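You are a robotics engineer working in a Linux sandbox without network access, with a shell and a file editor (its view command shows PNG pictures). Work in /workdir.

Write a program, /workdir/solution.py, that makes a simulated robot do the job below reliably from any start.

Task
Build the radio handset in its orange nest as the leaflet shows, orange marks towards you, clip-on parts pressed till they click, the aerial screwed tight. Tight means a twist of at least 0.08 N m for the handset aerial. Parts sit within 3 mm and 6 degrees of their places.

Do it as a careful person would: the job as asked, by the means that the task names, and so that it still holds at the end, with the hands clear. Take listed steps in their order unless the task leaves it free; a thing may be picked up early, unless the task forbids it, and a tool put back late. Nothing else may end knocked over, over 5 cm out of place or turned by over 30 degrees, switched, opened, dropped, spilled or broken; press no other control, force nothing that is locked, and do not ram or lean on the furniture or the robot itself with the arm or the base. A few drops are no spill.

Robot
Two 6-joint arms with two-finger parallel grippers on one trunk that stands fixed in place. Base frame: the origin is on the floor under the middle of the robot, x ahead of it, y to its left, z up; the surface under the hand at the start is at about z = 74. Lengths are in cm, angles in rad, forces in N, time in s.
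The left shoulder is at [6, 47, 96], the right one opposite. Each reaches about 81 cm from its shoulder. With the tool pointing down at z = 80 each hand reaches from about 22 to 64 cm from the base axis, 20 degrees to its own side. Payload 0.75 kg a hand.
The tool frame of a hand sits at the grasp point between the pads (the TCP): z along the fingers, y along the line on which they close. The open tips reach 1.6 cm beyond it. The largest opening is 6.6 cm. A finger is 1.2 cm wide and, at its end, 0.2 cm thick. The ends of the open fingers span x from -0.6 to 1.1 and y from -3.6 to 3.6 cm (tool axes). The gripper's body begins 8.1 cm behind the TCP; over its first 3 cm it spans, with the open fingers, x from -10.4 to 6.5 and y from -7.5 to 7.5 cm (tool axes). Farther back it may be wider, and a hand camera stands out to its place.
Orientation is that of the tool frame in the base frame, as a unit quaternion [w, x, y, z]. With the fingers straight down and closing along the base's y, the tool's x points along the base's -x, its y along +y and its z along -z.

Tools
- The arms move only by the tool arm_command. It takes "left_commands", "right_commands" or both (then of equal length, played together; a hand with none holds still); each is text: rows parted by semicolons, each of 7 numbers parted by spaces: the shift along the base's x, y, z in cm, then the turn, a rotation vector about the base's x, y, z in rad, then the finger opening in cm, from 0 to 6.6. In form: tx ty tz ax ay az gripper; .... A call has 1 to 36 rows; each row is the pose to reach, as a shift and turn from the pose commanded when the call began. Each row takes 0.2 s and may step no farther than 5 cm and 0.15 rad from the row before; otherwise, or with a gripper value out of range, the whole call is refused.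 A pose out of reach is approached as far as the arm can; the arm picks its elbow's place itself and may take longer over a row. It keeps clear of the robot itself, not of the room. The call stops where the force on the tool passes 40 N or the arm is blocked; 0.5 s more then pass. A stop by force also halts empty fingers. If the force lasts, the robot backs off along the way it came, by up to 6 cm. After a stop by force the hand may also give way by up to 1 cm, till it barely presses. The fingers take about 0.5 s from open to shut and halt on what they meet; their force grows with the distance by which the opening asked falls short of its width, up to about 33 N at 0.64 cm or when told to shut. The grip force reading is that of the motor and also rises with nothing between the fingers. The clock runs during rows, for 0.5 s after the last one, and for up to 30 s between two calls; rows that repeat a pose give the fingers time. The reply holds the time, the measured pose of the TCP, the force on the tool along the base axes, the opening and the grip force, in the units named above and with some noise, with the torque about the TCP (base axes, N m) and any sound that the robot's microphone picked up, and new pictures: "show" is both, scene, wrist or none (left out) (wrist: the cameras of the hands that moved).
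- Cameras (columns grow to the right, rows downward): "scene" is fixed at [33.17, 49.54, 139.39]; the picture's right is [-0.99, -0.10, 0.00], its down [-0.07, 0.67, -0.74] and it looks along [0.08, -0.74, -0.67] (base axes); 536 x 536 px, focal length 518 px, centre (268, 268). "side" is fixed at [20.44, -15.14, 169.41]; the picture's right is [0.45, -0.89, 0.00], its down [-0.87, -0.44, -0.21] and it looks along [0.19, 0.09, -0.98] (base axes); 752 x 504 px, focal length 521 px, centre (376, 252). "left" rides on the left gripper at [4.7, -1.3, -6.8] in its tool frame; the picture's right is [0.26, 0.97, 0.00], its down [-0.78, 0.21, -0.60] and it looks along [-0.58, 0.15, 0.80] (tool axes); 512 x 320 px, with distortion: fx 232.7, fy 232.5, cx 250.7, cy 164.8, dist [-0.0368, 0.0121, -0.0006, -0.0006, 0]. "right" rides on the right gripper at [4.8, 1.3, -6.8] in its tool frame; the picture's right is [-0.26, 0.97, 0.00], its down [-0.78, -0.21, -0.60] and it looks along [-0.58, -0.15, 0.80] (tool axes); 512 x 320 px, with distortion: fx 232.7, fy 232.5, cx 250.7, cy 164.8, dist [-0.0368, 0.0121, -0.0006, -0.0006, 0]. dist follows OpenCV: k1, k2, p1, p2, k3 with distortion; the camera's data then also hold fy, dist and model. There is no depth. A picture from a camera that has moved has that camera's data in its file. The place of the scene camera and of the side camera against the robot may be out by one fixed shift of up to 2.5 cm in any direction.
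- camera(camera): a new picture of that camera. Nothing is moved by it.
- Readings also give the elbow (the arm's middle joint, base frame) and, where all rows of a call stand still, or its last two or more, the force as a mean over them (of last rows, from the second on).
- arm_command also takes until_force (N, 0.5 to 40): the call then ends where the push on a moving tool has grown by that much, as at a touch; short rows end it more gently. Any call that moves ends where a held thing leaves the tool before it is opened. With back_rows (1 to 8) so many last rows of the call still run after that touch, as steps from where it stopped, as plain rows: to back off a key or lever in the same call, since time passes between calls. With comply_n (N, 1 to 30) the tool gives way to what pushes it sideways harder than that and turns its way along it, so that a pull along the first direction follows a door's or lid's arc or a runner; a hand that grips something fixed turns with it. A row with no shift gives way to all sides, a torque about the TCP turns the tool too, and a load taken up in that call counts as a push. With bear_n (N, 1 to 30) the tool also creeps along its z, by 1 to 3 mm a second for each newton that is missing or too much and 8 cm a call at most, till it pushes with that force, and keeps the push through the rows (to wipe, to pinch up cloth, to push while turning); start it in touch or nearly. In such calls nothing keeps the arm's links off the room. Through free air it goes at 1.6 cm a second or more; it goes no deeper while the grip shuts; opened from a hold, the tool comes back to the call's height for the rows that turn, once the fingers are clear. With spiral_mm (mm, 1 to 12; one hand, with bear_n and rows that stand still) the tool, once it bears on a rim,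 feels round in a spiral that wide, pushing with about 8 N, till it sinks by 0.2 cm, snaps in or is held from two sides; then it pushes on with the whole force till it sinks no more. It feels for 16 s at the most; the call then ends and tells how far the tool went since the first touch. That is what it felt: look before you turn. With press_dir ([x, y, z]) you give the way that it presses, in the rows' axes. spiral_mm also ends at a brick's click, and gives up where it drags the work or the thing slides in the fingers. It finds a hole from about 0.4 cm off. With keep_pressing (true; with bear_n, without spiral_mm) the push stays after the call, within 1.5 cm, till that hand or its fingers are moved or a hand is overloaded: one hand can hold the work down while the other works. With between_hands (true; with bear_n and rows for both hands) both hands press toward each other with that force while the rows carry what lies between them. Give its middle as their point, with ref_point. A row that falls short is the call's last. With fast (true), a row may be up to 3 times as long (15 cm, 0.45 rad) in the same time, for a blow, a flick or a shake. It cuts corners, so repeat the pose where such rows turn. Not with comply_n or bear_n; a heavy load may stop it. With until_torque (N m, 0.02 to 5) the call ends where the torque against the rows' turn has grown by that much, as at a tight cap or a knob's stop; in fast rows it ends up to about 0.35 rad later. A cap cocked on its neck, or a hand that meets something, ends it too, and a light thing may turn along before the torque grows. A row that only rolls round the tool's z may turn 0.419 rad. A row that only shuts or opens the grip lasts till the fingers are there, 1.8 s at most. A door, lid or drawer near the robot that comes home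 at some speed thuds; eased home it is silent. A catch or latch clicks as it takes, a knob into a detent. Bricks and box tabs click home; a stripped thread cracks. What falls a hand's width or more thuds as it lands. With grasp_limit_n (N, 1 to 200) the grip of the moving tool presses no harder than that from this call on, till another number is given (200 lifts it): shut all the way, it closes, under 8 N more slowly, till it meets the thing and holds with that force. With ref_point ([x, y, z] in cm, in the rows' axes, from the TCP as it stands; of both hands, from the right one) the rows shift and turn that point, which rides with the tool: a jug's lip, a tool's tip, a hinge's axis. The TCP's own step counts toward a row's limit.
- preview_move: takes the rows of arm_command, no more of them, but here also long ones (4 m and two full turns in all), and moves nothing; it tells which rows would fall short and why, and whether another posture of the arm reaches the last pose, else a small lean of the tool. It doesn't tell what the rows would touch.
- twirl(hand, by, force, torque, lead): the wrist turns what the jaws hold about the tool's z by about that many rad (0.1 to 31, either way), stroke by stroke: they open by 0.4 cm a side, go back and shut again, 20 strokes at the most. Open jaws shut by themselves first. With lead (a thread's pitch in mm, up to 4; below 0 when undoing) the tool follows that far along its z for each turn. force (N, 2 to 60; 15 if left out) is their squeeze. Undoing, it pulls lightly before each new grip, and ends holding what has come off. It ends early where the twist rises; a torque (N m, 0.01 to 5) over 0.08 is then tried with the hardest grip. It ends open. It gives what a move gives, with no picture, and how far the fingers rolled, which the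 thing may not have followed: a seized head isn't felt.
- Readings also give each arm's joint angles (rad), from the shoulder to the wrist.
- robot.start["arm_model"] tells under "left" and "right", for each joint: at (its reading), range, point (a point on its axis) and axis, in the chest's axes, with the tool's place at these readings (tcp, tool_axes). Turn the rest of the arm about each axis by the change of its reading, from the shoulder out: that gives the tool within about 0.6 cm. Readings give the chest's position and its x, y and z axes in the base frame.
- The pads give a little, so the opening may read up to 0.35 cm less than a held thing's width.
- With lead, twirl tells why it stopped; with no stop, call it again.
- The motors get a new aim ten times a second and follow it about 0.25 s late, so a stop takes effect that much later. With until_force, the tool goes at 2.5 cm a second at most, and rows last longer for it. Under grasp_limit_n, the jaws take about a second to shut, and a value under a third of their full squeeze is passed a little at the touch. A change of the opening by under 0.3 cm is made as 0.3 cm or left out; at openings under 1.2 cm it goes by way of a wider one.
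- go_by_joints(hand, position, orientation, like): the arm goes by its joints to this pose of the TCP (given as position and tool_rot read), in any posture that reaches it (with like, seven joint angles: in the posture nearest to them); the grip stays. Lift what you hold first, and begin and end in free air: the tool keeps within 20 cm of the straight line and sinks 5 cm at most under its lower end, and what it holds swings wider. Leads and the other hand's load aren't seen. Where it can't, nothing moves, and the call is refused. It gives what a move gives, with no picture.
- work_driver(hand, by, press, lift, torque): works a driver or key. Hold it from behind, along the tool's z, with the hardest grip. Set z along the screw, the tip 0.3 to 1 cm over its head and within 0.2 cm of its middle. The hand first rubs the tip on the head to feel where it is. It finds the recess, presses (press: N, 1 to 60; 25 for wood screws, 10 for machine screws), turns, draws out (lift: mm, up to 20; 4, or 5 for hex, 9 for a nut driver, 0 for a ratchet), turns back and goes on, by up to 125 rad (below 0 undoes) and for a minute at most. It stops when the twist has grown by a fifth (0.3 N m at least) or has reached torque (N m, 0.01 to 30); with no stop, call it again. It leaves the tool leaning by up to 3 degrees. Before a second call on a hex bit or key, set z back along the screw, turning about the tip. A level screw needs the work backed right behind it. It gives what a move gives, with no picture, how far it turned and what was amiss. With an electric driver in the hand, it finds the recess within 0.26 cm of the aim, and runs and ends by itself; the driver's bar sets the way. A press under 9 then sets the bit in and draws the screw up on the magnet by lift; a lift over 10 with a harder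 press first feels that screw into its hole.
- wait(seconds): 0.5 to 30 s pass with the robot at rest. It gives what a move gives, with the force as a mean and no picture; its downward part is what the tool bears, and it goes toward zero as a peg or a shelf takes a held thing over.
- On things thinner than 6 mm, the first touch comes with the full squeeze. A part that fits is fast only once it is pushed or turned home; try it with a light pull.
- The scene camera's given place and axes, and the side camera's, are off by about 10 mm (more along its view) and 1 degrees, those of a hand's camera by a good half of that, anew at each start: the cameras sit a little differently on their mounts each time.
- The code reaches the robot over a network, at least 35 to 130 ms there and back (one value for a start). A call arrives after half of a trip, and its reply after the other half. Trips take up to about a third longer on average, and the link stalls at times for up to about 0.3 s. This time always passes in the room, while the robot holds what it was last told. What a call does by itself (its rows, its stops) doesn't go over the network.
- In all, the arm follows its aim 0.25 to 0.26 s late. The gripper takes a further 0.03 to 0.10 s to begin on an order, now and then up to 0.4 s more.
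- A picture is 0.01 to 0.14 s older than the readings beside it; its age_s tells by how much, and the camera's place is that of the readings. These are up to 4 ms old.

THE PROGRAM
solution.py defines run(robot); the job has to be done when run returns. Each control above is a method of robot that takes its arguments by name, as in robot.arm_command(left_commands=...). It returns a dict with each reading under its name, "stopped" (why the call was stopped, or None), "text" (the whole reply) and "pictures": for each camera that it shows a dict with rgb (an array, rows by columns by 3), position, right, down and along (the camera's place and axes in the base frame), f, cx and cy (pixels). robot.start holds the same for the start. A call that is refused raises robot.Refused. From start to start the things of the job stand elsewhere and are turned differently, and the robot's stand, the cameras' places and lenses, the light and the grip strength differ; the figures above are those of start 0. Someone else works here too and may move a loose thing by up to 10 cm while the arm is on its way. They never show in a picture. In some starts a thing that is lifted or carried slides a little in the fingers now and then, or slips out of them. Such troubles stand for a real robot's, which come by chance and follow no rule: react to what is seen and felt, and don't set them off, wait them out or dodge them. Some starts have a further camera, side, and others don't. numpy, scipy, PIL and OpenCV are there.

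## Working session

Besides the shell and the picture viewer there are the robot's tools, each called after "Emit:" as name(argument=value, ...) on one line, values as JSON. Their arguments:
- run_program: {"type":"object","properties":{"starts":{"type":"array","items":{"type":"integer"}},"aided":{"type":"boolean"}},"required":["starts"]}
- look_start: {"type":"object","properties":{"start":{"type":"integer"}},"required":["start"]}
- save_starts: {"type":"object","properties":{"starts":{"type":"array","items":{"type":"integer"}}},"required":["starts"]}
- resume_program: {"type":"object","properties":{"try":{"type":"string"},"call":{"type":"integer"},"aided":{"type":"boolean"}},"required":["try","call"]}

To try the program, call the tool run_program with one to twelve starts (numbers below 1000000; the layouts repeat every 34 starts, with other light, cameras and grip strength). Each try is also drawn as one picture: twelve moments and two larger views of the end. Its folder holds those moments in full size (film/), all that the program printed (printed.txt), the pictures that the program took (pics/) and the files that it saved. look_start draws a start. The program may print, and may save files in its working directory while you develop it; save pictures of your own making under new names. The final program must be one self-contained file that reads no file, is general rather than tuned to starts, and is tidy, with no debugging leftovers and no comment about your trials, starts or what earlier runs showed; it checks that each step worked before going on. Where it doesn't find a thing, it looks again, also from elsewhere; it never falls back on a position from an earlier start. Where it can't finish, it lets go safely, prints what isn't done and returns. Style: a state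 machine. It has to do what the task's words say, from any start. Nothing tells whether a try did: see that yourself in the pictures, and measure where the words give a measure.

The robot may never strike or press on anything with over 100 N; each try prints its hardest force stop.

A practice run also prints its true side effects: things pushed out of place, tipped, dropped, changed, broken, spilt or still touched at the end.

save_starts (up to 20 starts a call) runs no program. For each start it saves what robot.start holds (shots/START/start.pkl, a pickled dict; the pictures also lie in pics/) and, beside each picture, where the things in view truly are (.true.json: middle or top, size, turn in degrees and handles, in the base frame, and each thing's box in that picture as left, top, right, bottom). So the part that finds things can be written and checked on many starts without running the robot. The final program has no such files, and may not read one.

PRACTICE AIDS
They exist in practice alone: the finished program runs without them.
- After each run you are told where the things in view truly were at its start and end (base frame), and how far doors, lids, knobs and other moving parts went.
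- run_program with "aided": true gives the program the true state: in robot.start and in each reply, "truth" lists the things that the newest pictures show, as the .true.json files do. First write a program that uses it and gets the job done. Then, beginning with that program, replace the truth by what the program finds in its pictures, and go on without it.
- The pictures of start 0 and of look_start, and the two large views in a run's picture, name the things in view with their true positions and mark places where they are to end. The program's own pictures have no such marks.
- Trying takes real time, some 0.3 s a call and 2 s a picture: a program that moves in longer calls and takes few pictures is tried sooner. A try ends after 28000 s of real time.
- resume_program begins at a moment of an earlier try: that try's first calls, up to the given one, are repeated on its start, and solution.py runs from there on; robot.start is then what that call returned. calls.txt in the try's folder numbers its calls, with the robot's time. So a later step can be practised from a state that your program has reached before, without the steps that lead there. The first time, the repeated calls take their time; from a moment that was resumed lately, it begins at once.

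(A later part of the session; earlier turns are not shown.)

Emit:
run_program(starts=[1000,1001,1002,1003,1004,1005])

```text
start 1000: the program ran to its end; ended at 1174 s after 426 calls; force stops 0; side effects: none; picture: runs/066_start1000/film.png
truly, at the start (base frame, cm): handset case middle [34.3, -0.5, 74.8], turned 2.0 degrees; nine-volt battery middle [44.3, -20.6, 74.8], turned -30.0 degrees; circuit board middle [41.3, 25.1, 74.8], turned -22.0 degrees; radio crystal middle [34.3, -12.8, 74.4], turned 82.0 degrees; green power button middle [42.3, -15.7, 74.6], turned -163.0 degrees; blue stick unit middle [51.1, 14.5, 75.3], turned 150.0 degrees; yellow stick unit middle [36.9, -20.2, 75.3], turned 86.0 degrees; handset cover middle [56.4, 2.6, 76.0], turned -92.0 degrees; handset aerial middle [59.6, -14.3, 78.5], turned -102.0 degrees; red lamp lens middle [39.2, 5.6, 74.7], turned -166.0 degrees; blue thumb cap middle [35.6, 14.6, 74.7], turned -128.0 degrees; yellow thumb cap middle [50.2, -14.3, 74.7], turned -27.0 degrees; new white gear middle [40.2, 40.5, 75.1], turned -90.0 degrees; green cell middle [43.5, -61.2, 76.1], turned -50.0 degrees; green cell middle [49.7, -61.2, 76.1], turned 30.0 degrees; green cell middle [55.9, -61.2, 76.1], turned 110.0 degrees
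truly, at the end (base frame, cm): handset case middle [46.8, 1.9, 75.4], turned -90.0 degrees; nine-volt battery middle [46.8, 1.9, 75.8], turned -89.0 degrees; circuit board middle [46.8, 1.9, 76.6], turned -90.0 degrees; radio crystal middle [47.9, 1.9, 77.7], turned -90.0 degrees; green power button middle [45.5, 0.8, 78.3], turned -178.0 degrees; blue stick unit middle [46.8, 6.1, 78.6], turned 89.0 degrees; yellow stick unit middle [46.8, -2.3, 78.6], turned -89.0 degrees; handset cover middle [46.8, 1.9, 77.8], turned -90.0 degrees; handset aerial middle [48.3, 1.9, 83.5], turned -81.0 degrees; red lamp lens middle [45.4, 3.2, 79.7], turned -151.0 degrees; blue thumb cap middle [46.8, 6.1, 80.3], turned 7.0 degrees; yellow thumb cap middle [46.8, -2.3, 80.3], turned -9.0 degrees; green cell middle [43.5, -61.2, 76.1], turned -50.0 degrees; green cell middle [49.7, -61.2, 76.1], turned 30.0 degrees; green cell middle [49.7, -67.0, 76.1], turned -10.0 degrees; green cell middle [55.9, -61.2, 76.1], turned 110.0 degrees
The case is fitted.
The battery is fitted.
The board is fitted.
The crystal is fitted.
The button is fitted.
The blue stick is fitted.
The yellow stick is fitted.
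The cover is fitted.
The aerial is fitted.
The lens is fitted.
The blue cap is fitted.
The yellow cap is fitted.
The handset is built.

start 1001: the program ran to its end; ended at 860 s after 309 calls; force stops 0; side effects: none; picture: runs/066_start1001/film.png
truly, at the start (base frame, cm): handset case middle [34.0, -25.8, 74.8], turned 122.0 degrees; nine-volt battery middle [49.7, -30.7, 74.8], turned -46.0 degrees; circuit board middle [48.5, 12.7, 74.8], turned 26.0 degrees; radio crystal middle [38.1, -10.2, 74.4], turned 147.0 degrees; green power button middle [41.1, 5.2, 74.6], turned 17.0 degrees; blue stick unit middle [32.7, -10.9, 75.3], turned -120.0 degrees; yellow stick unit middle [34.4, -0.2, 75.3], turned -157.0 degrees; handset cover middle [57.8, -6.7, 76.0], turned -100.0 degrees; handset aerial middle [58.0, -19.7, 78.5], turned -111.0 degrees; red lamp lens middle [59.1, 6.8, 74.7], turned -139.0 degrees; blue thumb cap middle [55.3, -33.2, 74.7], turned -42.0 degrees; yellow thumb cap middle [49.2, -20.3, 74.7], turned -81.0 degrees; new white gear middle [40.2, 30.5, 75.1], turned -90.0 degrees; handset leaflet middle [75.8, -7.5, 87.3], turned -89.0 degrees
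truly, at the end (base frame, cm): handset case middle [46.6, -8.1, 75.4], turned -90.0 degrees; nine-volt battery middle [46.6, -8.1, 75.8], turned -90.0 degrees; circuit board middle [46.6, -8.1, 76.6], turned -90.0 degrees; radio crystal middle [47.7, -8.1, 77.7], turned 90.0 degrees; green power button middle [45.3, -9.2, 78.3], turned 135.0 degrees; blue stick unit middle [46.6, -3.9, 78.6], turned -180.0 degrees; yellow stick unit middle [46.6, -12.3, 78.6], turned -90.0 degrees; handset cover middle [46.6, -8.1, 77.8], turned -90.0 degrees; handset aerial middle [48.1, -8.1, 83.5], turned -96.0 degrees; red lamp lens middle [45.2, -6.8, 79.7], turned -154.0 degrees; blue thumb cap middle [46.6, -3.9, 80.3], turned -58.0 degrees; yellow thumb cap middle [46.6, -12.3, 80.3], turned -66.0 degrees; red thumb nut middle [47.2, 47.0, 80.3], turned -90.0 degrees; clear bridge middle [47.2, 47.0, 79.1], turned -90.0 degrees; blue gear middle [47.2, 47.0, 76.8], turned -90.0 degrees; gearbox case middle [47.2, 47.0, 77.6], turned -90.0 degrees
The case is fitted.
The battery is fitted.
The board is fitted.
The crystal is fitted.
The button is fitted.
The blue stick is fitted.
The yellow stick is fitted.
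The cover is fitted.
The aerial is fitted.
The lens is fitted.
The blue cap is fitted.
The yellow cap is fitted.
The handset is built.

start 1002: the program ran to its end; ended at 1098 s after 386 calls; force stops 0; side effects: none; picture: runs/066_start1002/film.png
truly, at the start (base frame, cm): handset case middle [32.5, 13.4, 74.8], turned 60.0 degrees; nine-volt battery middle [30.5, -12.6, 74.8], turned 115.0 degrees; circuit board middle [55.0, 32.7, 74.8], turned 98.0 degrees; radio crystal middle [41.9, -9.1, 74.4], turned -114.0 degrees; green power button middle [50.2, 17.5, 74.6], turned -42.0 degrees; blue stick unit middle [61.5, -10.3, 75.3], turned 64.0 degrees; yellow stick unit middle [34.9, -20.5, 75.3], turned -77.0 degrees; handset cover middle [59.5, 2.6, 76.0], turned -105.0 degrees; handset aerial middle [51.5, -13.7, 78.5], turned -116.0 degrees; red lamp lens middle [38.4, -10.3, 74.7], turned 67.0 degrees; blue thumb cap middle [52.1, 11.1, 74.7], turned -173.0 degrees; yellow thumb cap middle [63.5, 14.7, 74.7], turned 42.0 degrees
truly, at the end (base frame, cm): handset case middle [46.6, 7.1, 75.4], turned -90.0 degrees; nine-volt battery middle [46.6, 6.9, 75.8], turned -91.0 degrees; circuit board middle [46.6, 7.1, 76.6], turned -90.0 degrees; green power button middle [45.3, 6.0, 78.3], turned -153.0 degrees; blue stick unit middle [46.6, 11.3, 78.6], turned 90.0 degrees; yellow stick unit middle [46.6, 2.9, 78.6], turned -90.0 degrees; handset cover middle [46.6, 7.1, 77.8], turned -90.0 degrees; handset aerial middle [48.1, 7.1, 83.5], turned -40.0 degrees; red lamp lens middle [45.2, 8.4, 79.7], turned 98.0 degrees; blue thumb cap middle [46.6, 11.3, 80.3], turned -96.0 degrees; yellow thumb cap middle [46.6, 2.9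, 80.3], turned 43.0 degrees; new white gear middle [40.2, 45.5, 75.1], turned -90.0 degrees; green cell middle [43.5, -56.2, 76.1], turned -50.0 degrees; green gear middle [47.2, 55.9, 76.2], turned -90.0 degrees; clear bridge middle [47.2, 62.0, 79.1], turned -90.0 degrees; green cell middle [49.7, -56.2, 76.1], turned 30.0 degrees
The case is fitted.
The battery is fitted.
The board is fitted.
The crystal is fitted.
The button is fitted.
The blue stick is fitted.
The yellow stick is fitted.
The cover is fitted.
The aerial is fitted.
The lens is fitted.
The blue cap is fitted.
The yellow cap is fitted.
The handset is built.

start 1003: the program ran to its end; ended at 923 s after 322 calls; force stops 0; side effects: none; picture: runs/066_start1003/film.png
truly, at the start (base frame, cm): handset case middle [29.5, -14.7, 74.8], turned 10.0 degrees; nine-volt battery middle [37.8, -22.8, 74.8], turned -174.0 degrees; circuit board middle [47.8, 7.5, 74.8], turned -11.0 degrees; radio crystal middle [26.9, 5.8, 74.4], turned 77.0 degrees; green power button middle [30.9, 19.7, 74.6], turned -132.0 degrees; blue stick unit middle [36.7, -30.1, 75.3], turned 63.0 degrees; yellow stick unit middle [46.9, -25.6, 75.3], turned -157.0 degrees; handset cover middle [52.8, -6.2, 76.0], turned -98.0 degrees; handset aerial middle [54.0, -19.8, 78.5], turned -68.0 degrees; red lamp lens middle [36.3, 11.2, 74.7], turned 121.0 degrees; blue thumb cap middle [30.2, -30.7, 74.7], turned -118.0 degrees; yellow thumb cap middle [26.5, -22.9, 74.7], turned -150.0 degrees; new white gear middle [35.2, 30.5, 75.1], turned -90.0 degrees; handset leaflet middle [70.6, -0.2, 87.3], turned -91.0 degrees; green gear middle [42.2, 40.9, 76.2], turned -90.0 degrees
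truly, at the end (base frame, cm): handset case middle [41.8, -8.1, 75.4], turned -90.0 degrees; nine-volt battery middle [41.8, -8.1, 75.8], turned -90.0 degrees; circuit board middle [41.8, -8.1, 76.6], turned -90.0 degrees; radio crystal middle [42.9, -8.1, 77.7], turned 90.0 degrees; green power button middle [40.5, -9.2, 78.3], turned 160.0 degrees; blue stick unit middle [41.8, -3.9, 78.6], turned 180.0 degrees; yellow stick unit middle [41.8, -12.3, 78.6], turned -90.0 degrees; handset cover middle [41.8, -8.1, 77.8], turned -90.0 degrees; handset aerial middle [43.3, -8.1, 83.5], turned 9.0 degrees; red lamp lens middle [40.4, -6.8, 79.7], turned -103.0 degrees; blue thumb cap middle [41.8, -3.9, 80.3], turned 56.0 degrees; yellow thumb cap middle [41.8, -12.3, 80.3], turned 73.0 degrees; red thumb nut middle [42.2, 47.0, 80.3], turned -90.0 degrees; clear bridge middle [42.2, 47.0, 79.1], turned -90.0 degrees; blue gear middle [42.2, 47.0, 76.8], turned -90.0 degrees; green gear middle [42.2, 40.9, 76.2], turned -90.0 degrees
Setback in PICK: the case is not where it was
The case is fitted.
The battery is fitted.
The board is fitted.
Setback in INSERT: the left arm was stopped: out of reach
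The crystal is fitted.
The button is fitted.
The blue stick is fitted.
The yellow stick is fitted.
The cover is fitted.
The aerial is fitted.
The lens is fitted.
The blue cap is fitted.
The yellow cap is fitted.
The handset is built.

start 1004: the program ran to its end; ended at 998 s after 361 calls; force stops 0; side effects: none; picture: runs/066_start1004/film.png
truly, at the start (base frame, cm): handset case middle [29.6, 1.4, 74.8], turned -91.0 degrees; nine-volt battery middle [43.1, -16.9, 74.8], turned -136.0 degrees; circuit board middle [42.2, 17.6, 74.8], turned -3.0 degrees; radio crystal middle [31.0, -24.0, 74.4], turned 177.0 degrees; green power button middle [32.3, 12.8, 74.6], turned 139.0 degrees; blue stick unit middle [47.4, 7.6, 75.3], turned -106.0 degrees; yellow stick unit middle [42.9, -23.9, 75.3], turned -4.0 degrees; handset cover middle [57.6, -2.8, 76.0], turned -106.0 degrees; handset aerial middle [47.7, -22.9, 78.5], turned -56.0 degrees; red lamp lens middle [36.3, 26.7, 74.7], turned 126.0 degrees; blue thumb cap middle [33.1, -16.8, 74.7], turned -126.0 degrees; yellow thumb cap middle [53.9, -14.3, 74.7], turned -57.0 degrees; new white gear middle [40.2, 35.5, 75.1], turned -90.0 degrees
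truly, at the end (base frame, cm): handset case middle [46.6, -3.0, 75.4], turned -90.0 degrees; nine-volt battery middle [46.7, -3.1, 75.8], turned -90.0 degrees; circuit board middle [46.6, -3.0, 76.6], turned -90.0 degrees; radio crystal middle [47.7, -3.0, 77.7], turned 89.0 degrees; green power button middle [45.3, -4.1, 78.3], turned 167.0 degrees; blue stick unit middle [46.7, 1.2, 78.6], turned 179.0 degrees; yellow stick unit middle [46.6, -7.2, 78.6], turned 179.0 degrees; handset cover middle [46.6, -3.0, 77.8], turned -90.0 degrees; handset aerial middle [48.1, -3.0, 83.5], turned -39.0 degrees; red lamp lens middle [45.2, -1.7, 79.7], turned -10.0 degrees; blue thumb cap middle [46.7, 1.2, 80.3], turned 72.0 degrees; yellow thumb cap middle [46.6, -7.2, 80.3], turned -40.0 degrees; red thumb nut middle [47.2, 52.0, 80.3], turned -90.0 degrees; clear bridge middle [47.2, 52.0, 79.1], turned -90.0 degrees; new white gear middle [40.2, 35.5, 75.1], turned -90.0 degrees; blue gear middle [47.2, 52.0, 76.8], turned -90.0 degrees
Setback in INSERT: the right arm was stopped: stopped in row 7 (right hand): the held thing left the tool; the commanded pose is now the measured one
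The case is fitted.
The battery is fitted.
The board is fitted.
The crystal is fitted.
The button is fitted.
The blue stick is fitted.
The yellow stick is fitted.
The cover is fitted.
The aerial is fitted.
The lens is fitted.
The blue cap is fitted.
The yellow cap is fitted.
The handset is built.

start 1005: the program ran to its end; ended at 973 s after 355 calls; force stops 0; side effects: none; picture: runs/066_start1005/film.png
truly, at the start (base frame, cm): handset case middle [33.5, 4.8, 74.8], turned -89.0 degrees; nine-volt battery middle [44.4, -12.2, 74.8], turned 25.0 degrees; circuit board middle [35.8, 22.4, 74.8], turned -82.0 degrees; radio crystal middle [33.6, -12.9, 74.4], turned 105.0 degrees; green power button middle [27.0, 14.1, 74.6], turned 17.0 degrees; blue stick unit middle [51.0, -9.5, 75.3], turned 21.0 degrees; yellow stick unit middle [63.3, -12.8, 75.3], turned 20.0 degrees; handset cover middle [59.0, 3.1, 76.0], turned -78.0 degrees; handset aerial middle [57.9, -8.8, 78.5], turned -81.0 degrees; red lamp lens middle [50.7, 22.2, 74.7], turned -40.0 degrees; blue thumb cap middle [43.5, -17.6, 74.7], turned 53.0 degrees; yellow thumb cap middle [54.7, 20.6, 74.7], turned -41.0 degrees; new white gear middle [40.2, 45.5, 75.1], turned -90.0 degrees; green gear middle [47.2, 55.9, 76.2], turned -90.0 degrees
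truly, at the end (base frame, cm): handset case middle [46.7, 7.1, 75.4], turned -90.0 degrees; nine-volt battery middle [46.7, 7.1, 75.8], turned -89.0 degrees; circuit board middle [46.7, 7.1, 76.6], turned -90.0 degrees; radio crystal middle [47.8, 7.1, 77.7], turned 92.0 degrees; green power button middle [45.4, 6.0, 78.3], turned -158.0 degrees; blue stick unit middle [46.7, 11.3, 78.6], turned 90.0 degrees; yellow stick unit middle [46.7, 2.9, 78.6], turned -89.0 degrees; handset cover middle [46.7, 7.1, 77.8], turned -90.0 degrees; handset aerial middle [48.2, 7.1, 83.5], turned -91.0 degrees; red lamp lens middle [45.3, 8.4, 79.7], turned -55.0 degrees; blue thumb cap middle [46.7, 11.3, 80.3], turned 153.0 degrees; yellow thumb cap middle [46.7, 2.9, 80.3], turned -9.0 degrees; new white gear middle [40.2, 45.5, 75.1], turned -90.0 degrees; green cell middle [43.5, -56.2, 76.1], turned -50.0 degrees; red thumb nut middle [47.2, 62.0, 80.3], turned -90.0 degrees; clear bridge middle [47.2, 62.0, 79.1], turned -90.0 degrees
The case is fitted.
The battery is fitted.
The board is fitted.
The crystal is fitted.
The button is fitted.
The blue stick is fitted.
The yellow stick is fitted.
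The cover is fitted.
The aerial is fitted.
The lens is fitted.
The blue cap is fitted.
The yellow cap is fitted.
The handset is built.
```

View /workdir/runs/066_start1004/film.png

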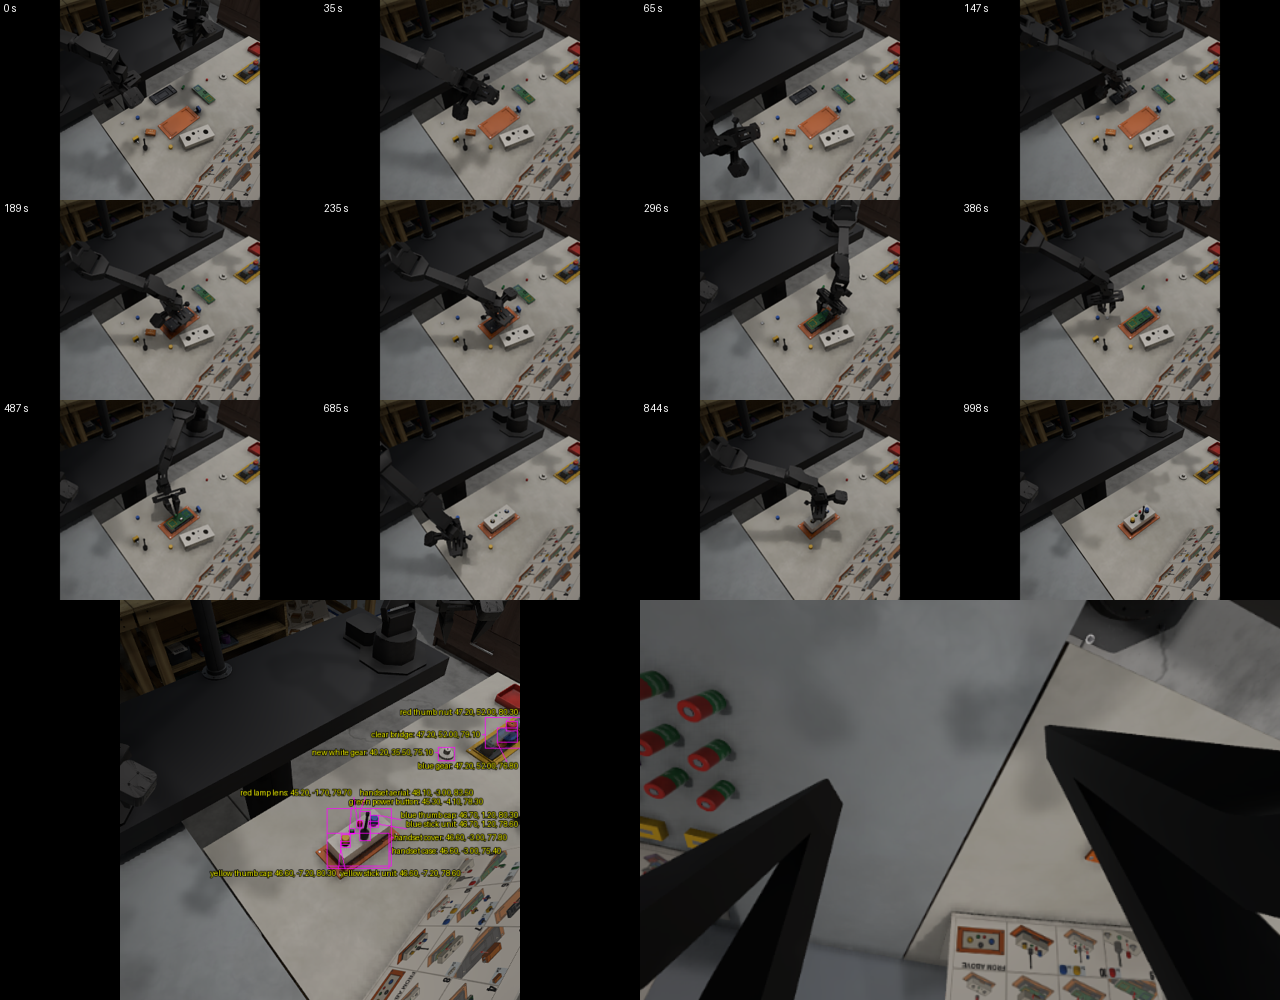

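```bash
cd /workdir; ls runs/066_start1003 | head; grep -n -i "reach\|stop\|torque" runs/066_start1003/calls.txt | cut -c1-220 | head -30; sed -n 25,34p runs/066_start1004/calls.txt | cut -c1-220
```

```text
calls.txt
film
film.png
pics
printed.txt
solution.py
25 148.3 s arm_command
26 149.9 s arm_command
27 151.6 s arm_command
28 155.1 s arm_command
29 156.0 s go_by_joints
30 158.5 s arm_command
31 165.6 s arm_command
32 171.0 s arm_command
33 173.8 s arm_command
34 175.0 s arm_command
```

Emit:
run_program(starts=[1006,1007,1008,1009,1010,1011])

```text
start 1006: the program ran to its end; ended at 2245 s after 349 calls; force stops 0; side effects: none; picture: runs/067_start1006/film.png
truly, at the start (base frame, cm): handset case middle [42.0, 17.3, 74.8], turned -96.0 degrees; nine-volt battery middle [36.2, -4.5, 74.8], turned 20.0 degrees; circuit board middle [53.1, 31.3, 74.8], turned -61.0 degrees; radio crystal middle [53.3, -17.6, 74.4], turned 40.0 degrees; green power button middle [60.4, 0.7, 74.6], turned -152.0 degrees; blue stick unit middle [55.5, -7.8, 75.3], turned 87.0 degrees; yellow stick unit middle [40.3, -10.6, 75.3], turned -169.0 degrees; handset cover middle [63.0, 12.3, 76.0], turned -70.0 degrees; handset aerial middle [49.2, -9.4, 78.5], turned -120.0 degrees; red lamp lens middle [33.5, 25.0, 74.7], turned 29.0 degrees; blue thumb cap middle [62.0, -16.8, 74.7], turned -6.0 degrees; yellow thumb cap middle [32.4, -12.9, 74.7], turned 145.0 degrees; new white gear middle [45.2, 45.5, 75.1], turned -90.0 degrees
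truly, at the end (base frame, cm): handset case middle [51.7, 7.0, 75.4], turned -90.0 degrees; nine-volt battery middle [51.8, 6.9, 75.8], turned -90.0 degrees; circuit board middle [51.7, 7.0, 76.6], turned -90.0 degrees; radio crystal middle [52.8, 7.0, 77.7], turned 91.0 degrees; green power button middle [50.4, 5.9, 78.3], turned 162.0 degrees; blue stick unit middle [51.7, 11.2, 78.6], turned 90.0 degrees; yellow stick unit middle [51.7, 2.8, 78.6], turned 179.0 degrees; handset cover middle [38.9, 15.4, 75.8], turned -90.0 degrees; handset aerial middle [49.2, -9.4, 78.5], turned -120.0 degrees; red lamp lens middle [33.5, 25.0, 74.7], turned 29.0 degrees; blue thumb cap middle [62.0, -16.8, 74.7], turned -6.0 degrees; yellow thumb cap middle [32.4, -12.9, 74.7], turned 145.0 degrees; new white gear middle [45.2, 45.5, 75.1], turned -90.0 degrees; green cell middle [48.5, -56.2, 76.1], turned -50.0 degrees; red thumb nut middle [52.2, 62.0, 80.3], turned -90.0 degrees; green gear middle [52.2, 55.9, 76.2], turned -90.0 degrees
The case is fitted.
The battery is fitted.
The board is fitted.
The crystal is fitted.
The button is fitted.
The blue stick is fitted.
The yellow stick is fitted.
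Setback in INSERT: the left arm was stopped: stopped in row 10 (left hand): the held thing left the tool; the commanded pose is now the measured one
Setback in INSERT: the cover is held up well short of its seat
The cover is not where it was thought to be.
Not fitted: cover, aerial, lens, blue cap, yellow cap.

start 1007: the program ran to its end; ended at 1130 s after 376 calls; force stops 0; side effects: none; picture: runs/067_start1007/film.png
truly, at the start (base frame, cm): handset case middle [28.1, -2.7, 74.8], turned 28.0 degrees; nine-volt battery middle [47.3, -23.1, 74.8], turned 122.0 degrees; circuit board middle [46.3, 24.1, 74.8], turned 34.0 degrees; radio crystal middle [48.6, 0.2, 74.4], turned 150.0 degrees; green power button middle [36.4, 18.5, 74.6], turned -3.0 degrees; blue stick unit middle [50.3, -14.1, 75.3], turned -8.0 degrees; yellow stick unit middle [37.5, -31.6, 75.3], turned -149.0 degrees; handset cover middle [48.2, 11.7, 76.0], turned -177.0 degrees; handset aerial middle [54.1, -22.7, 78.5], turned -89.0 degrees; red lamp lens middle [36.1, -20.0, 74.7], turned 121.0 degrees; blue thumb cap middle [62.5, -24.5, 74.7], turned 137.0 degrees; yellow thumb cap middle [29.6, -20.1, 74.7], turned 112.0 degrees; handset leaflet middle [69.1, 0.0, 87.3], turned -90.0 degrees; new white gear middle [35.2, 35.5, 75.1], turned -90.0 degrees
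truly, at the end (base frame, cm): handset case middle [41.7, -3.0, 75.4], turned -90.0 degrees; nine-volt battery middle [41.7, -3.0, 75.8], turned -90.0 degrees; circuit board middle [41.7, -3.0, 76.6], turned -90.0 degrees; radio crystal middle [42.8, -3.0, 77.7], turned 90.0 degrees; green power button middle [40.4, -4.2, 78.3], turned 168.0 degrees; blue stick unit middle [41.7, 1.2, 78.6], turned -180.0 degrees; yellow stick unit middle [41.7, -7.2, 78.6], turned 180.0 degrees; handset cover middle [41.7, -3.0, 77.8], turned -90.0 degrees; handset aerial middle [43.2, -3.0, 83.5], turned -98.0 degrees; red lamp lens middle [40.3, -1.8, 79.7], turned -57.0 degrees; blue thumb cap middle [41.7, 1.2, 80.3], turned -178.0 degrees; yellow thumb cap middle [41.7, -7.2, 80.3], turned -112.0 degrees; red thumb nut middle [42.2, 52.0, 80.3], turned -90.0 degrees; clear bridge middle [42.2, 52.0, 79.1], turned -90.0 degrees; new white gear middle [35.2, 35.5, 75.1], turned -90.0 degrees; green gear middle [42.2, 45.9, 76.2], turned -90.0 degrees
The case is fitted.
The battery is fitted.
The board is fitted.
The crystal is fitted.
The button is fitted.
The blue stick is fitted.
The yellow stick is fitted.
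The cover is fitted.
The aerial is fitted.
The lens is fitted.
The blue cap is fitted.
The yellow cap is fitted.
The handset is built.

start 1008: the program ran to its end; ended at 496 s after 133 calls; force stops 0; side effects: none; picture: runs/067_start1008/film.png
truly, at the start (base frame, cm): handset case middle [35.2, 12.1, 74.8], turned -87.0 degrees; nine-volt battery middle [43.0, 6.6, 74.8], turned -122.0 degrees; circuit board middle [50.9, 27.8, 74.8], turned -48.0 degrees; radio crystal middle [43.8, -2.5, 74.4], turned -48.0 degrees; green power button middle [48.3, -3.6, 74.6], turned 50.0 degrees; blue stick unit middle [64.0, -16.7, 75.3], turned -77.0 degrees; yellow stick unit middle [46.1, -12.7, 75.3], turned -67.0 degrees; handset cover middle [62.8, 3.3, 76.0], turned 68.0 degrees; handset aerial middle [52.6, -13.5, 78.5], turned -57.0 degrees; red lamp lens middle [42.0, 24.8, 74.7], turned 52.0 degrees; blue thumb cap middle [62.0, 22.3, 74.7], turned -105.0 degrees; yellow thumb cap middle [57.6, -11.8, 74.7], turned -19.0 degrees; new white gear middle [45.2, 45.5, 75.1], turned -90.0 degrees
truly, at the end (base frame, cm): handset case middle [51.6, 6.9, 75.4], turned -90.0 degrees; nine-volt battery middle [51.6, 6.9, 75.8], turned -90.0 degrees; circuit board middle [51.6, 6.9, 76.6], turned -90.0 degrees; radio crystal middle [52.7, 6.9, 77.7], turned 90.0 degrees; green power button middle [50.3, 5.8, 78.3], turned 151.0 degrees; blue stick unit middle [71.7, -18.6, 75.3], turned -75.0 degrees; yellow stick unit middle [46.1, -12.7, 75.3], turned -67.0 degrees; handset cover middle [62.8, 3.3, 76.0], turned 68.0 degrees; handset aerial middle [52.6, -13.5, 78.5], turned -57.0 degrees; red lamp lens middle [42.0, 24.8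, 74.7], turned 52.0 degrees; blue thumb cap middle [62.0, 22.3, 74.7], turned -105.0 degrees; yellow thumb cap middle [57.6, -11.8, 74.7], turned -19.0 degrees; new white gear middle [45.2, 45.5, 75.1], turned -90.0 degrees; green cell middle [48.5, -56.2, 76.1], turned -50.0 degrees; red thumb nut middle [52.2, 62.0, 80.3], turned -90.0 degrees; green gear middle [52.2, 55.9, 76.2], turned -90.0 degrees
The case is fitted.
The battery is fitted.
The board is fitted.
The crystal is fitted.
The button is fitted.
The blue stick is not where it was thought to be.
Not fitted: blue stick, yellow stick, cover, aerial, lens, blue cap, yellow cap.

start 1009: the program ran to its end; ended at 1029 s after 337 calls; force stops 0; side effects: none; picture: runs/067_start1009/film.png
truly, at the start (base frame, cm): handset case middle [40.2, 27.9, 74.8], turned -171.0 degrees; nine-volt battery middle [53.7, -21.8, 74.8], turned 100.0 degrees; circuit board middle [58.0, 25.2, 74.8], turned -100.0 degrees; radio crystal middle [37.5, -13.9, 74.4], turned -149.0 degrees; green power button middle [42.8, 2.5, 74.6], turned 173.0 degrees; blue stick unit middle [43.5, -9.3, 75.3], turned -108.0 degrees; yellow stick unit middle [36.4, -23.1, 75.3], turned -90.0 degrees; handset cover middle [62.0, -1.1, 76.0], turned -91.0 degrees; handset aerial middle [49.2, -13.7, 78.5], turned -91.0 degrees; red lamp lens middle [38.8, 0.2, 74.7], turned -63.0 degrees; blue thumb cap middle [61.8, 10.6, 74.7], turned 62.0 degrees; yellow thumb cap middle [46.2, 10.1, 74.7], turned -90.0 degrees; new white gear middle [45.2, 40.5, 75.1], turned -90.0 degrees
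truly, at the end (base frame, cm): handset case middle [51.6, 2.1, 75.4], turned -90.0 degrees; nine-volt battery middle [51.6, 2.0, 75.8], turned -90.0 degrees; circuit board middle [51.6, 2.1, 76.6], turned -90.0 degrees; radio crystal middle [52.7, 2.1, 77.7], turned 90.0 degrees; green power button middle [50.3, 1.0, 78.3], turned 93.0 degrees; blue stick unit middle [51.6, 6.3, 78.6], turned 90.0 degrees; yellow stick unit middle [51.6, -2.1, 78.6], turned 180.0 degrees; handset cover middle [51.6, 2.1, 77.8], turned -90.0 degrees; handset aerial middle [53.1, 2.1, 83.5], turned -172.0 degrees; red lamp lens middle [50.2, 3.4, 79.7], turned -45.0 degrees; blue thumb cap middle [51.6, 6.3, 80.3], turned 79.0 degrees; yellow thumb cap middle [51.6, -2.1, 80.3], turned -134.0 degrees; new white gear middle [45.2, 40.5, 75.1], turned -90.0 degrees; red thumb nut middle [52.2, 57.0, 80.3], turned -90.0 degrees; clear bridge middle [52.2, 57.0, 79.1], turned -90.0 degrees; green gear middle [52.2, 50.9, 76.2], turned -90.0 degrees
The case is fitted.
The battery is fitted.
The board is fitted.
The crystal is fitted.
The button is fitted.
The blue stick is fitted.
The yellow stick is fitted.
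The cover is fitted.
The aerial is fitted.
The lens is fitted.
Setback in PICK: the fingers did not close on the blue cap
The blue cap is fitted.
The yellow cap is fitted.
The handset is built.

start 1010: the program ran to its end; ended at 908 s after 306 calls; force stops 0; side effects: none; picture: runs/067_start1010/film.png
truly, at the start (base frame, cm): handset case middle [30.9, 17.7, 74.8], turned 73.0 degrees; nine-volt battery middle [30.1, -30.4, 74.8], turned 45.0 degrees; circuit board middle [33.8, -8.8, 74.8], turned 61.0 degrees; radio crystal middle [45.8, -22.1, 74.4], turned 112.0 degrees; green power button middle [33.6, -18.6, 74.6], turned 109.0 degrees; blue stick unit middle [40.6, -30.1, 75.3], turned 22.0 degrees; yellow stick unit middle [33.7, -38.7, 75.3], turned 96.0 degrees; handset cover middle [57.0, -10.2, 76.0], turned -93.0 degrees; handset aerial middle [63.1, -25.3, 78.5], turned -105.0 degrees; red lamp lens middle [40.9, -21.1, 74.7], turned -111.0 degrees; blue thumb cap middle [42.1, -25.5, 74.7], turned -62.0 degrees; yellow thumb cap middle [41.6, -35.1, 74.7], turned 121.0 degrees; green cell middle [43.5, -71.2, 76.1], turned -50.0 degrees; green cell middle [49.7, -71.2, 76.1], turned 30.0 degrees; new white gear middle [40.2, 30.5, 75.1], turned -90.0 degrees; green cell middle [55.9, -71.2, 76.1], turned 110.0 degrees
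truly, at the end (base frame, cm): handset case middle [46.6, -8.1, 75.4], turned -90.0 degrees; nine-volt battery middle [46.6, -8.2, 75.8], turned -90.0 degrees; circuit board middle [46.6, -8.1, 76.6], turned -90.0 degrees; radio crystal middle [47.7, -8.1, 77.7], turned 90.0 degrees; green power button middle [45.3, -9.2, 78.3], turned -58.0 degrees; blue stick unit middle [46.6, -3.9, 78.6], turned 179.0 degrees; yellow stick unit middle [46.6, -12.3, 78.6], turned -90.0 degrees; handset cover middle [46.6, -8.1, 77.8], turned -90.0 degrees; handset aerial middle [48.1, -8.1, 83.5], turned -43.0 degrees; red lamp lens middle [45.2, -6.8, 79.7], turned 70.0 degrees; blue thumb cap middle [46.6, -3.9, 80.3], turned 129.0 degrees; yellow thumb cap middle [46.6, -12.3, 80.3], turned 0.0 degrees; red thumb nut middle [47.2, 47.0, 80.3], turned -90.0 degrees; clear bridge middle [47.2, 47.0, 79.1], turned -90.0 degrees; blue gear middle [47.2, 47.0, 76.8], turned -90.0 degrees; green gear middle [47.2, 40.9, 76.2], turned -90.0 degrees
The case is fitted.
The battery is fitted.
The board is fitted.
The crystal is fitted.
The button is fitted.
The blue stick is fitted.
The yellow stick is fitted.
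Setback in PICK: the cover is not where it was
The cover is fitted.
The aerial is fitted.
The lens is fitted.
The blue cap is fitted.
The yellow cap is fitted.
The handset is built.

start 1011: the program ran to its end; ended at 1132 s after 358 calls; force stops 0; side effects: none; picture: runs/067_start1011/film.png
truly, at the start (base frame, cm): handset case middle [28.9, -11.1, 74.8], turned -14.0 degrees; nine-volt battery middle [38.7, -28.0, 74.8], turned -128.0 degrees; circuit board middle [43.9, 9.9, 74.8], turned 172.0 degrees; radio crystal middle [55.2, -23.3, 74.4], turned 116.0 degrees; green power button middle [33.1, 19.1, 74.6], turned -141.0 degrees; blue stick unit middle [54.6, 3.2, 75.3], turned 112.0 degrees; yellow stick unit middle [56.3, -3.7, 75.3], turned 87.0 degrees; handset cover middle [53.1, -36.2, 76.0], turned -91.0 degrees; handset aerial middle [49.7, -14.6, 78.5], turned -66.0 degrees; red lamp lens middle [27.2, 16.1, 74.7], turned -169.0 degrees; blue thumb cap middle [54.3, -12.0, 74.7], turned 23.0 degrees; yellow thumb cap middle [47.1, -30.0, 74.7], turned 175.0 degrees; new white gear middle [35.2, 30.5, 75.1], turned -90.0 degrees; handset leaflet middle [72.9, -13.7, 87.3], turned -93.0 degrees; green gear middle [42.2, 40.9, 76.2], turned -90.0 degrees
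truly, at the end (base frame, cm): handset case middle [41.7, -7.9, 75.4], turned -90.0 degrees; nine-volt battery middle [41.6, -8.0, 75.8], turned -90.0 degrees; circuit board middle [41.7, -7.9, 76.6], turned -90.0 degrees; radio crystal middle [42.8, -7.9, 77.7], turned 88.0 degrees; green power button middle [40.4, -9.0, 78.3], turned 88.0 degrees; blue stick unit middle [41.6, -3.7, 78.6], turned -180.0 degrees; yellow stick unit middle [41.7, -12.1, 78.6], turned -90.0 degrees; handset cover middle [41.7, -7.9, 77.8], turned -90.0 degrees; handset aerial middle [43.2, -7.9, 83.5], turned 2.0 degrees; red lamp lens middle [40.2, -6.6, 79.7], turned 27.0 degrees; blue thumb cap middle [41.6, -3.7, 80.3], turned -35.0 degrees; yellow thumb cap middle [41.7, -12.1, 80.3], turned -22.0 degrees; red thumb nut middle [42.2, 47.0, 80.3], turned -90.0 degrees; clear bridge middle [42.2, 47.0, 79.1], turned -90.0 degrees; blue gear middle [42.2, 47.0, 76.8], turned -90.0 degrees; green gear middle [42.2, 40.9, 76.2], turned -90.0 degrees
The case is fitted.
The battery is fitted.
The board is fitted.
The crystal is fitted.
The button is fitted.
The blue stick is fitted.
The yellow stick is fitted.
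The cover is fitted.
The aerial is fitted.
The lens is fitted.
The blue cap is fitted.
The yellow cap is fitted.
The handset is built.
```

```bash
cd /workdir; ls runs/067_start1006 runs/067_start1008; cat runs/067_start1006/printed.txt; cat runs/067_start1008/printed.txt; ls runs/067_start1006/pics | wc -l; ls runs/067_start1008/pics | wc -l; wc -l src/*
```

```text
runs/067_start1006:
calls.txt
film
film.png
pics
printed.txt
solution.py

runs/067_start1008:
calls.txt
film
film.png
pics
printed.txt
solution.py
The case is fitted.
The battery is fitted.
The board is fitted.
The crystal is fitted.
The button is fitted.
The blue stick is fitted.
The yellow stick is fitted.
Setback in INSERT: the left arm was stopped: stopped in row 10 (left hand): the held thing left the tool; the commanded pose is now the measured one
Setback in INSERT: the cover is held up well short of its seat
The cover is not where it was thought to be.
Not fitted: cover, aerial, lens, blue cap, yellow cap.
The case is fitted.
The battery is fitted.
The board is fitted.
The crystal is fitted.
The button is fitted.
The blue stick is not where it was thought to be.
Not fitted: blue stick, yellow stick, cover, aerial, lens, blue cap, yellow cap.
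424
130
    16 src/00_head.py
   231 src/10_geom.py
   240 src/20_parts.py
   256 src/30_vision.py
    69 src/35_hand.py
   156 src/40_arm.py
   101 src/45_belief.py
   222 src/50_plan.py
   201 src/55_motion.py
   166 src/60_scene.py
   182 src/65_find.py
   188 src/68_look.py
   384 src/70_work.py
    78 src/75_order.py
   228 src/80_build.py
  2718 total
```

View /workdir/runs/067_start1006/film.png

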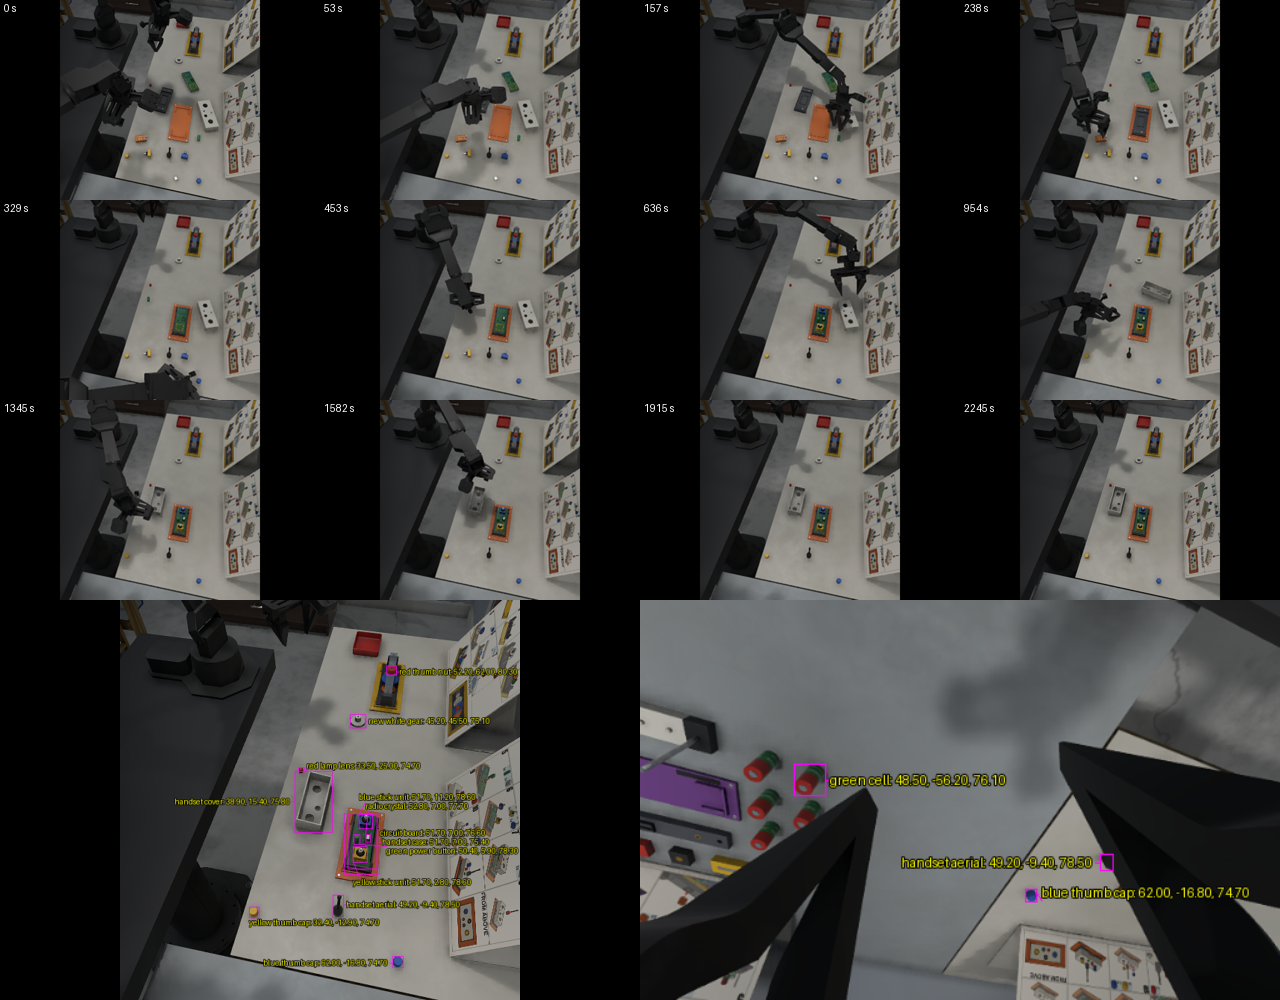

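```bash
cd /workdir; ls runs/067_start1006/film; grep -n "" runs/067_start1006/calls.txt | cut -c1-220 | sed -n '225,300p'
```

```text
00_0s.png
01_53s.png
02_157s.png
03_238s.png
04_329s.png
05_453s.png
06_636s.png
07_954s.png
08_1345s.png
09_1582s.png
10_1915s.png
11_2245s.png
225:225 1046.0 s arm_command
226:226 1051.7 s arm_command
227:227 1058.2 s arm_command
228:228 1064.4 s arm_command
229:229 1072.2 s arm_command
230:230 1079.9 s arm_command
231:231 1083.0 s arm_command
232:232 1089.8 s arm_command
233:233 1092.5 s arm_command
234:234 1122.7 s arm_command
235:235 1126.8 s arm_command
236:236 1145.1 s arm_command
237:237 1171.8 s arm_command
238:238 1174.7 s arm_command
239:239 1175.7 s arm_command
240:240 1177.0 s arm_command
241:241 1178.2 s arm_command
242:242 1184.8 s arm_command
243:243 1190.7 s arm_command
244:244 1192.5 s arm_command
245:245 1193.7 s arm_command
246:246 1195.0 s arm_command
247:247 1196.8 s arm_command
248:248 1198.2 s arm_command
249:249 1209.5 s arm_command
250:250 1212.9 s arm_command
251:251 1214.0 s arm_command
252:252 1215.5 s arm_command
253:253 1217.0 s arm_command
254:254 1221.6 s arm_command
255:255 1226.9 s arm_command
256:256 1244.7 s arm_command
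257:257 1277.8 s arm_command
258:258 1309.2 s arm_command
259:259 1320.1 s arm_command
260:260 1324.1 s arm_command
261:261 1345.5 s arm_command
262:262 1352.1 s arm_command
263:263 1358.0 s arm_command
264:264 1364.9 s arm_command
265:265 1369.5 s arm_command
266:266 1375.4 s arm_command
267:267 1382.0 s arm_command
268:268 1386.3 s arm_command
269:269 1392.5 s arm_command
270:270 1414.0 s arm_command
271:271 1418.0 s arm_command
272:272 1429.0 s arm_command
273:273 1432.8 s arm_command
274:274 1460.5 s arm_command
275:275 1465.9 s arm_command
276:276 1501.2 s arm_command
277:277 1506.1 s arm_command
278:278 1510.9 s arm_command
279:279 1517.1 s arm_command
280:280 1519.4 s arm_command
281:281 1522.9 s arm_command
282:282 1531.7 s arm_command
283:283 1535.2 s arm_command
284:284 1542.6 s arm_command
285:285 1546.7 s arm_command
286:286 1578.0 s arm_command
287:287 1582.1 s arm_command
288:288 1594.7 s arm_command
289:289 1598.9 s arm_command
290:290 1629.9 s arm_command
291:291 1635.4 s arm_command
292:292 1671.0 s arm_command
293:293 1675.4 s arm_command
294:294 1680.0 s arm_command
295:295 1685.6 s arm_command
296:296 1688.0 s arm_command
297:297 1691.5 s arm_command
298:298 1699.1 s arm_command
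299:299 1703.0 s arm_command
300:300 1706.6 s arm_command
```

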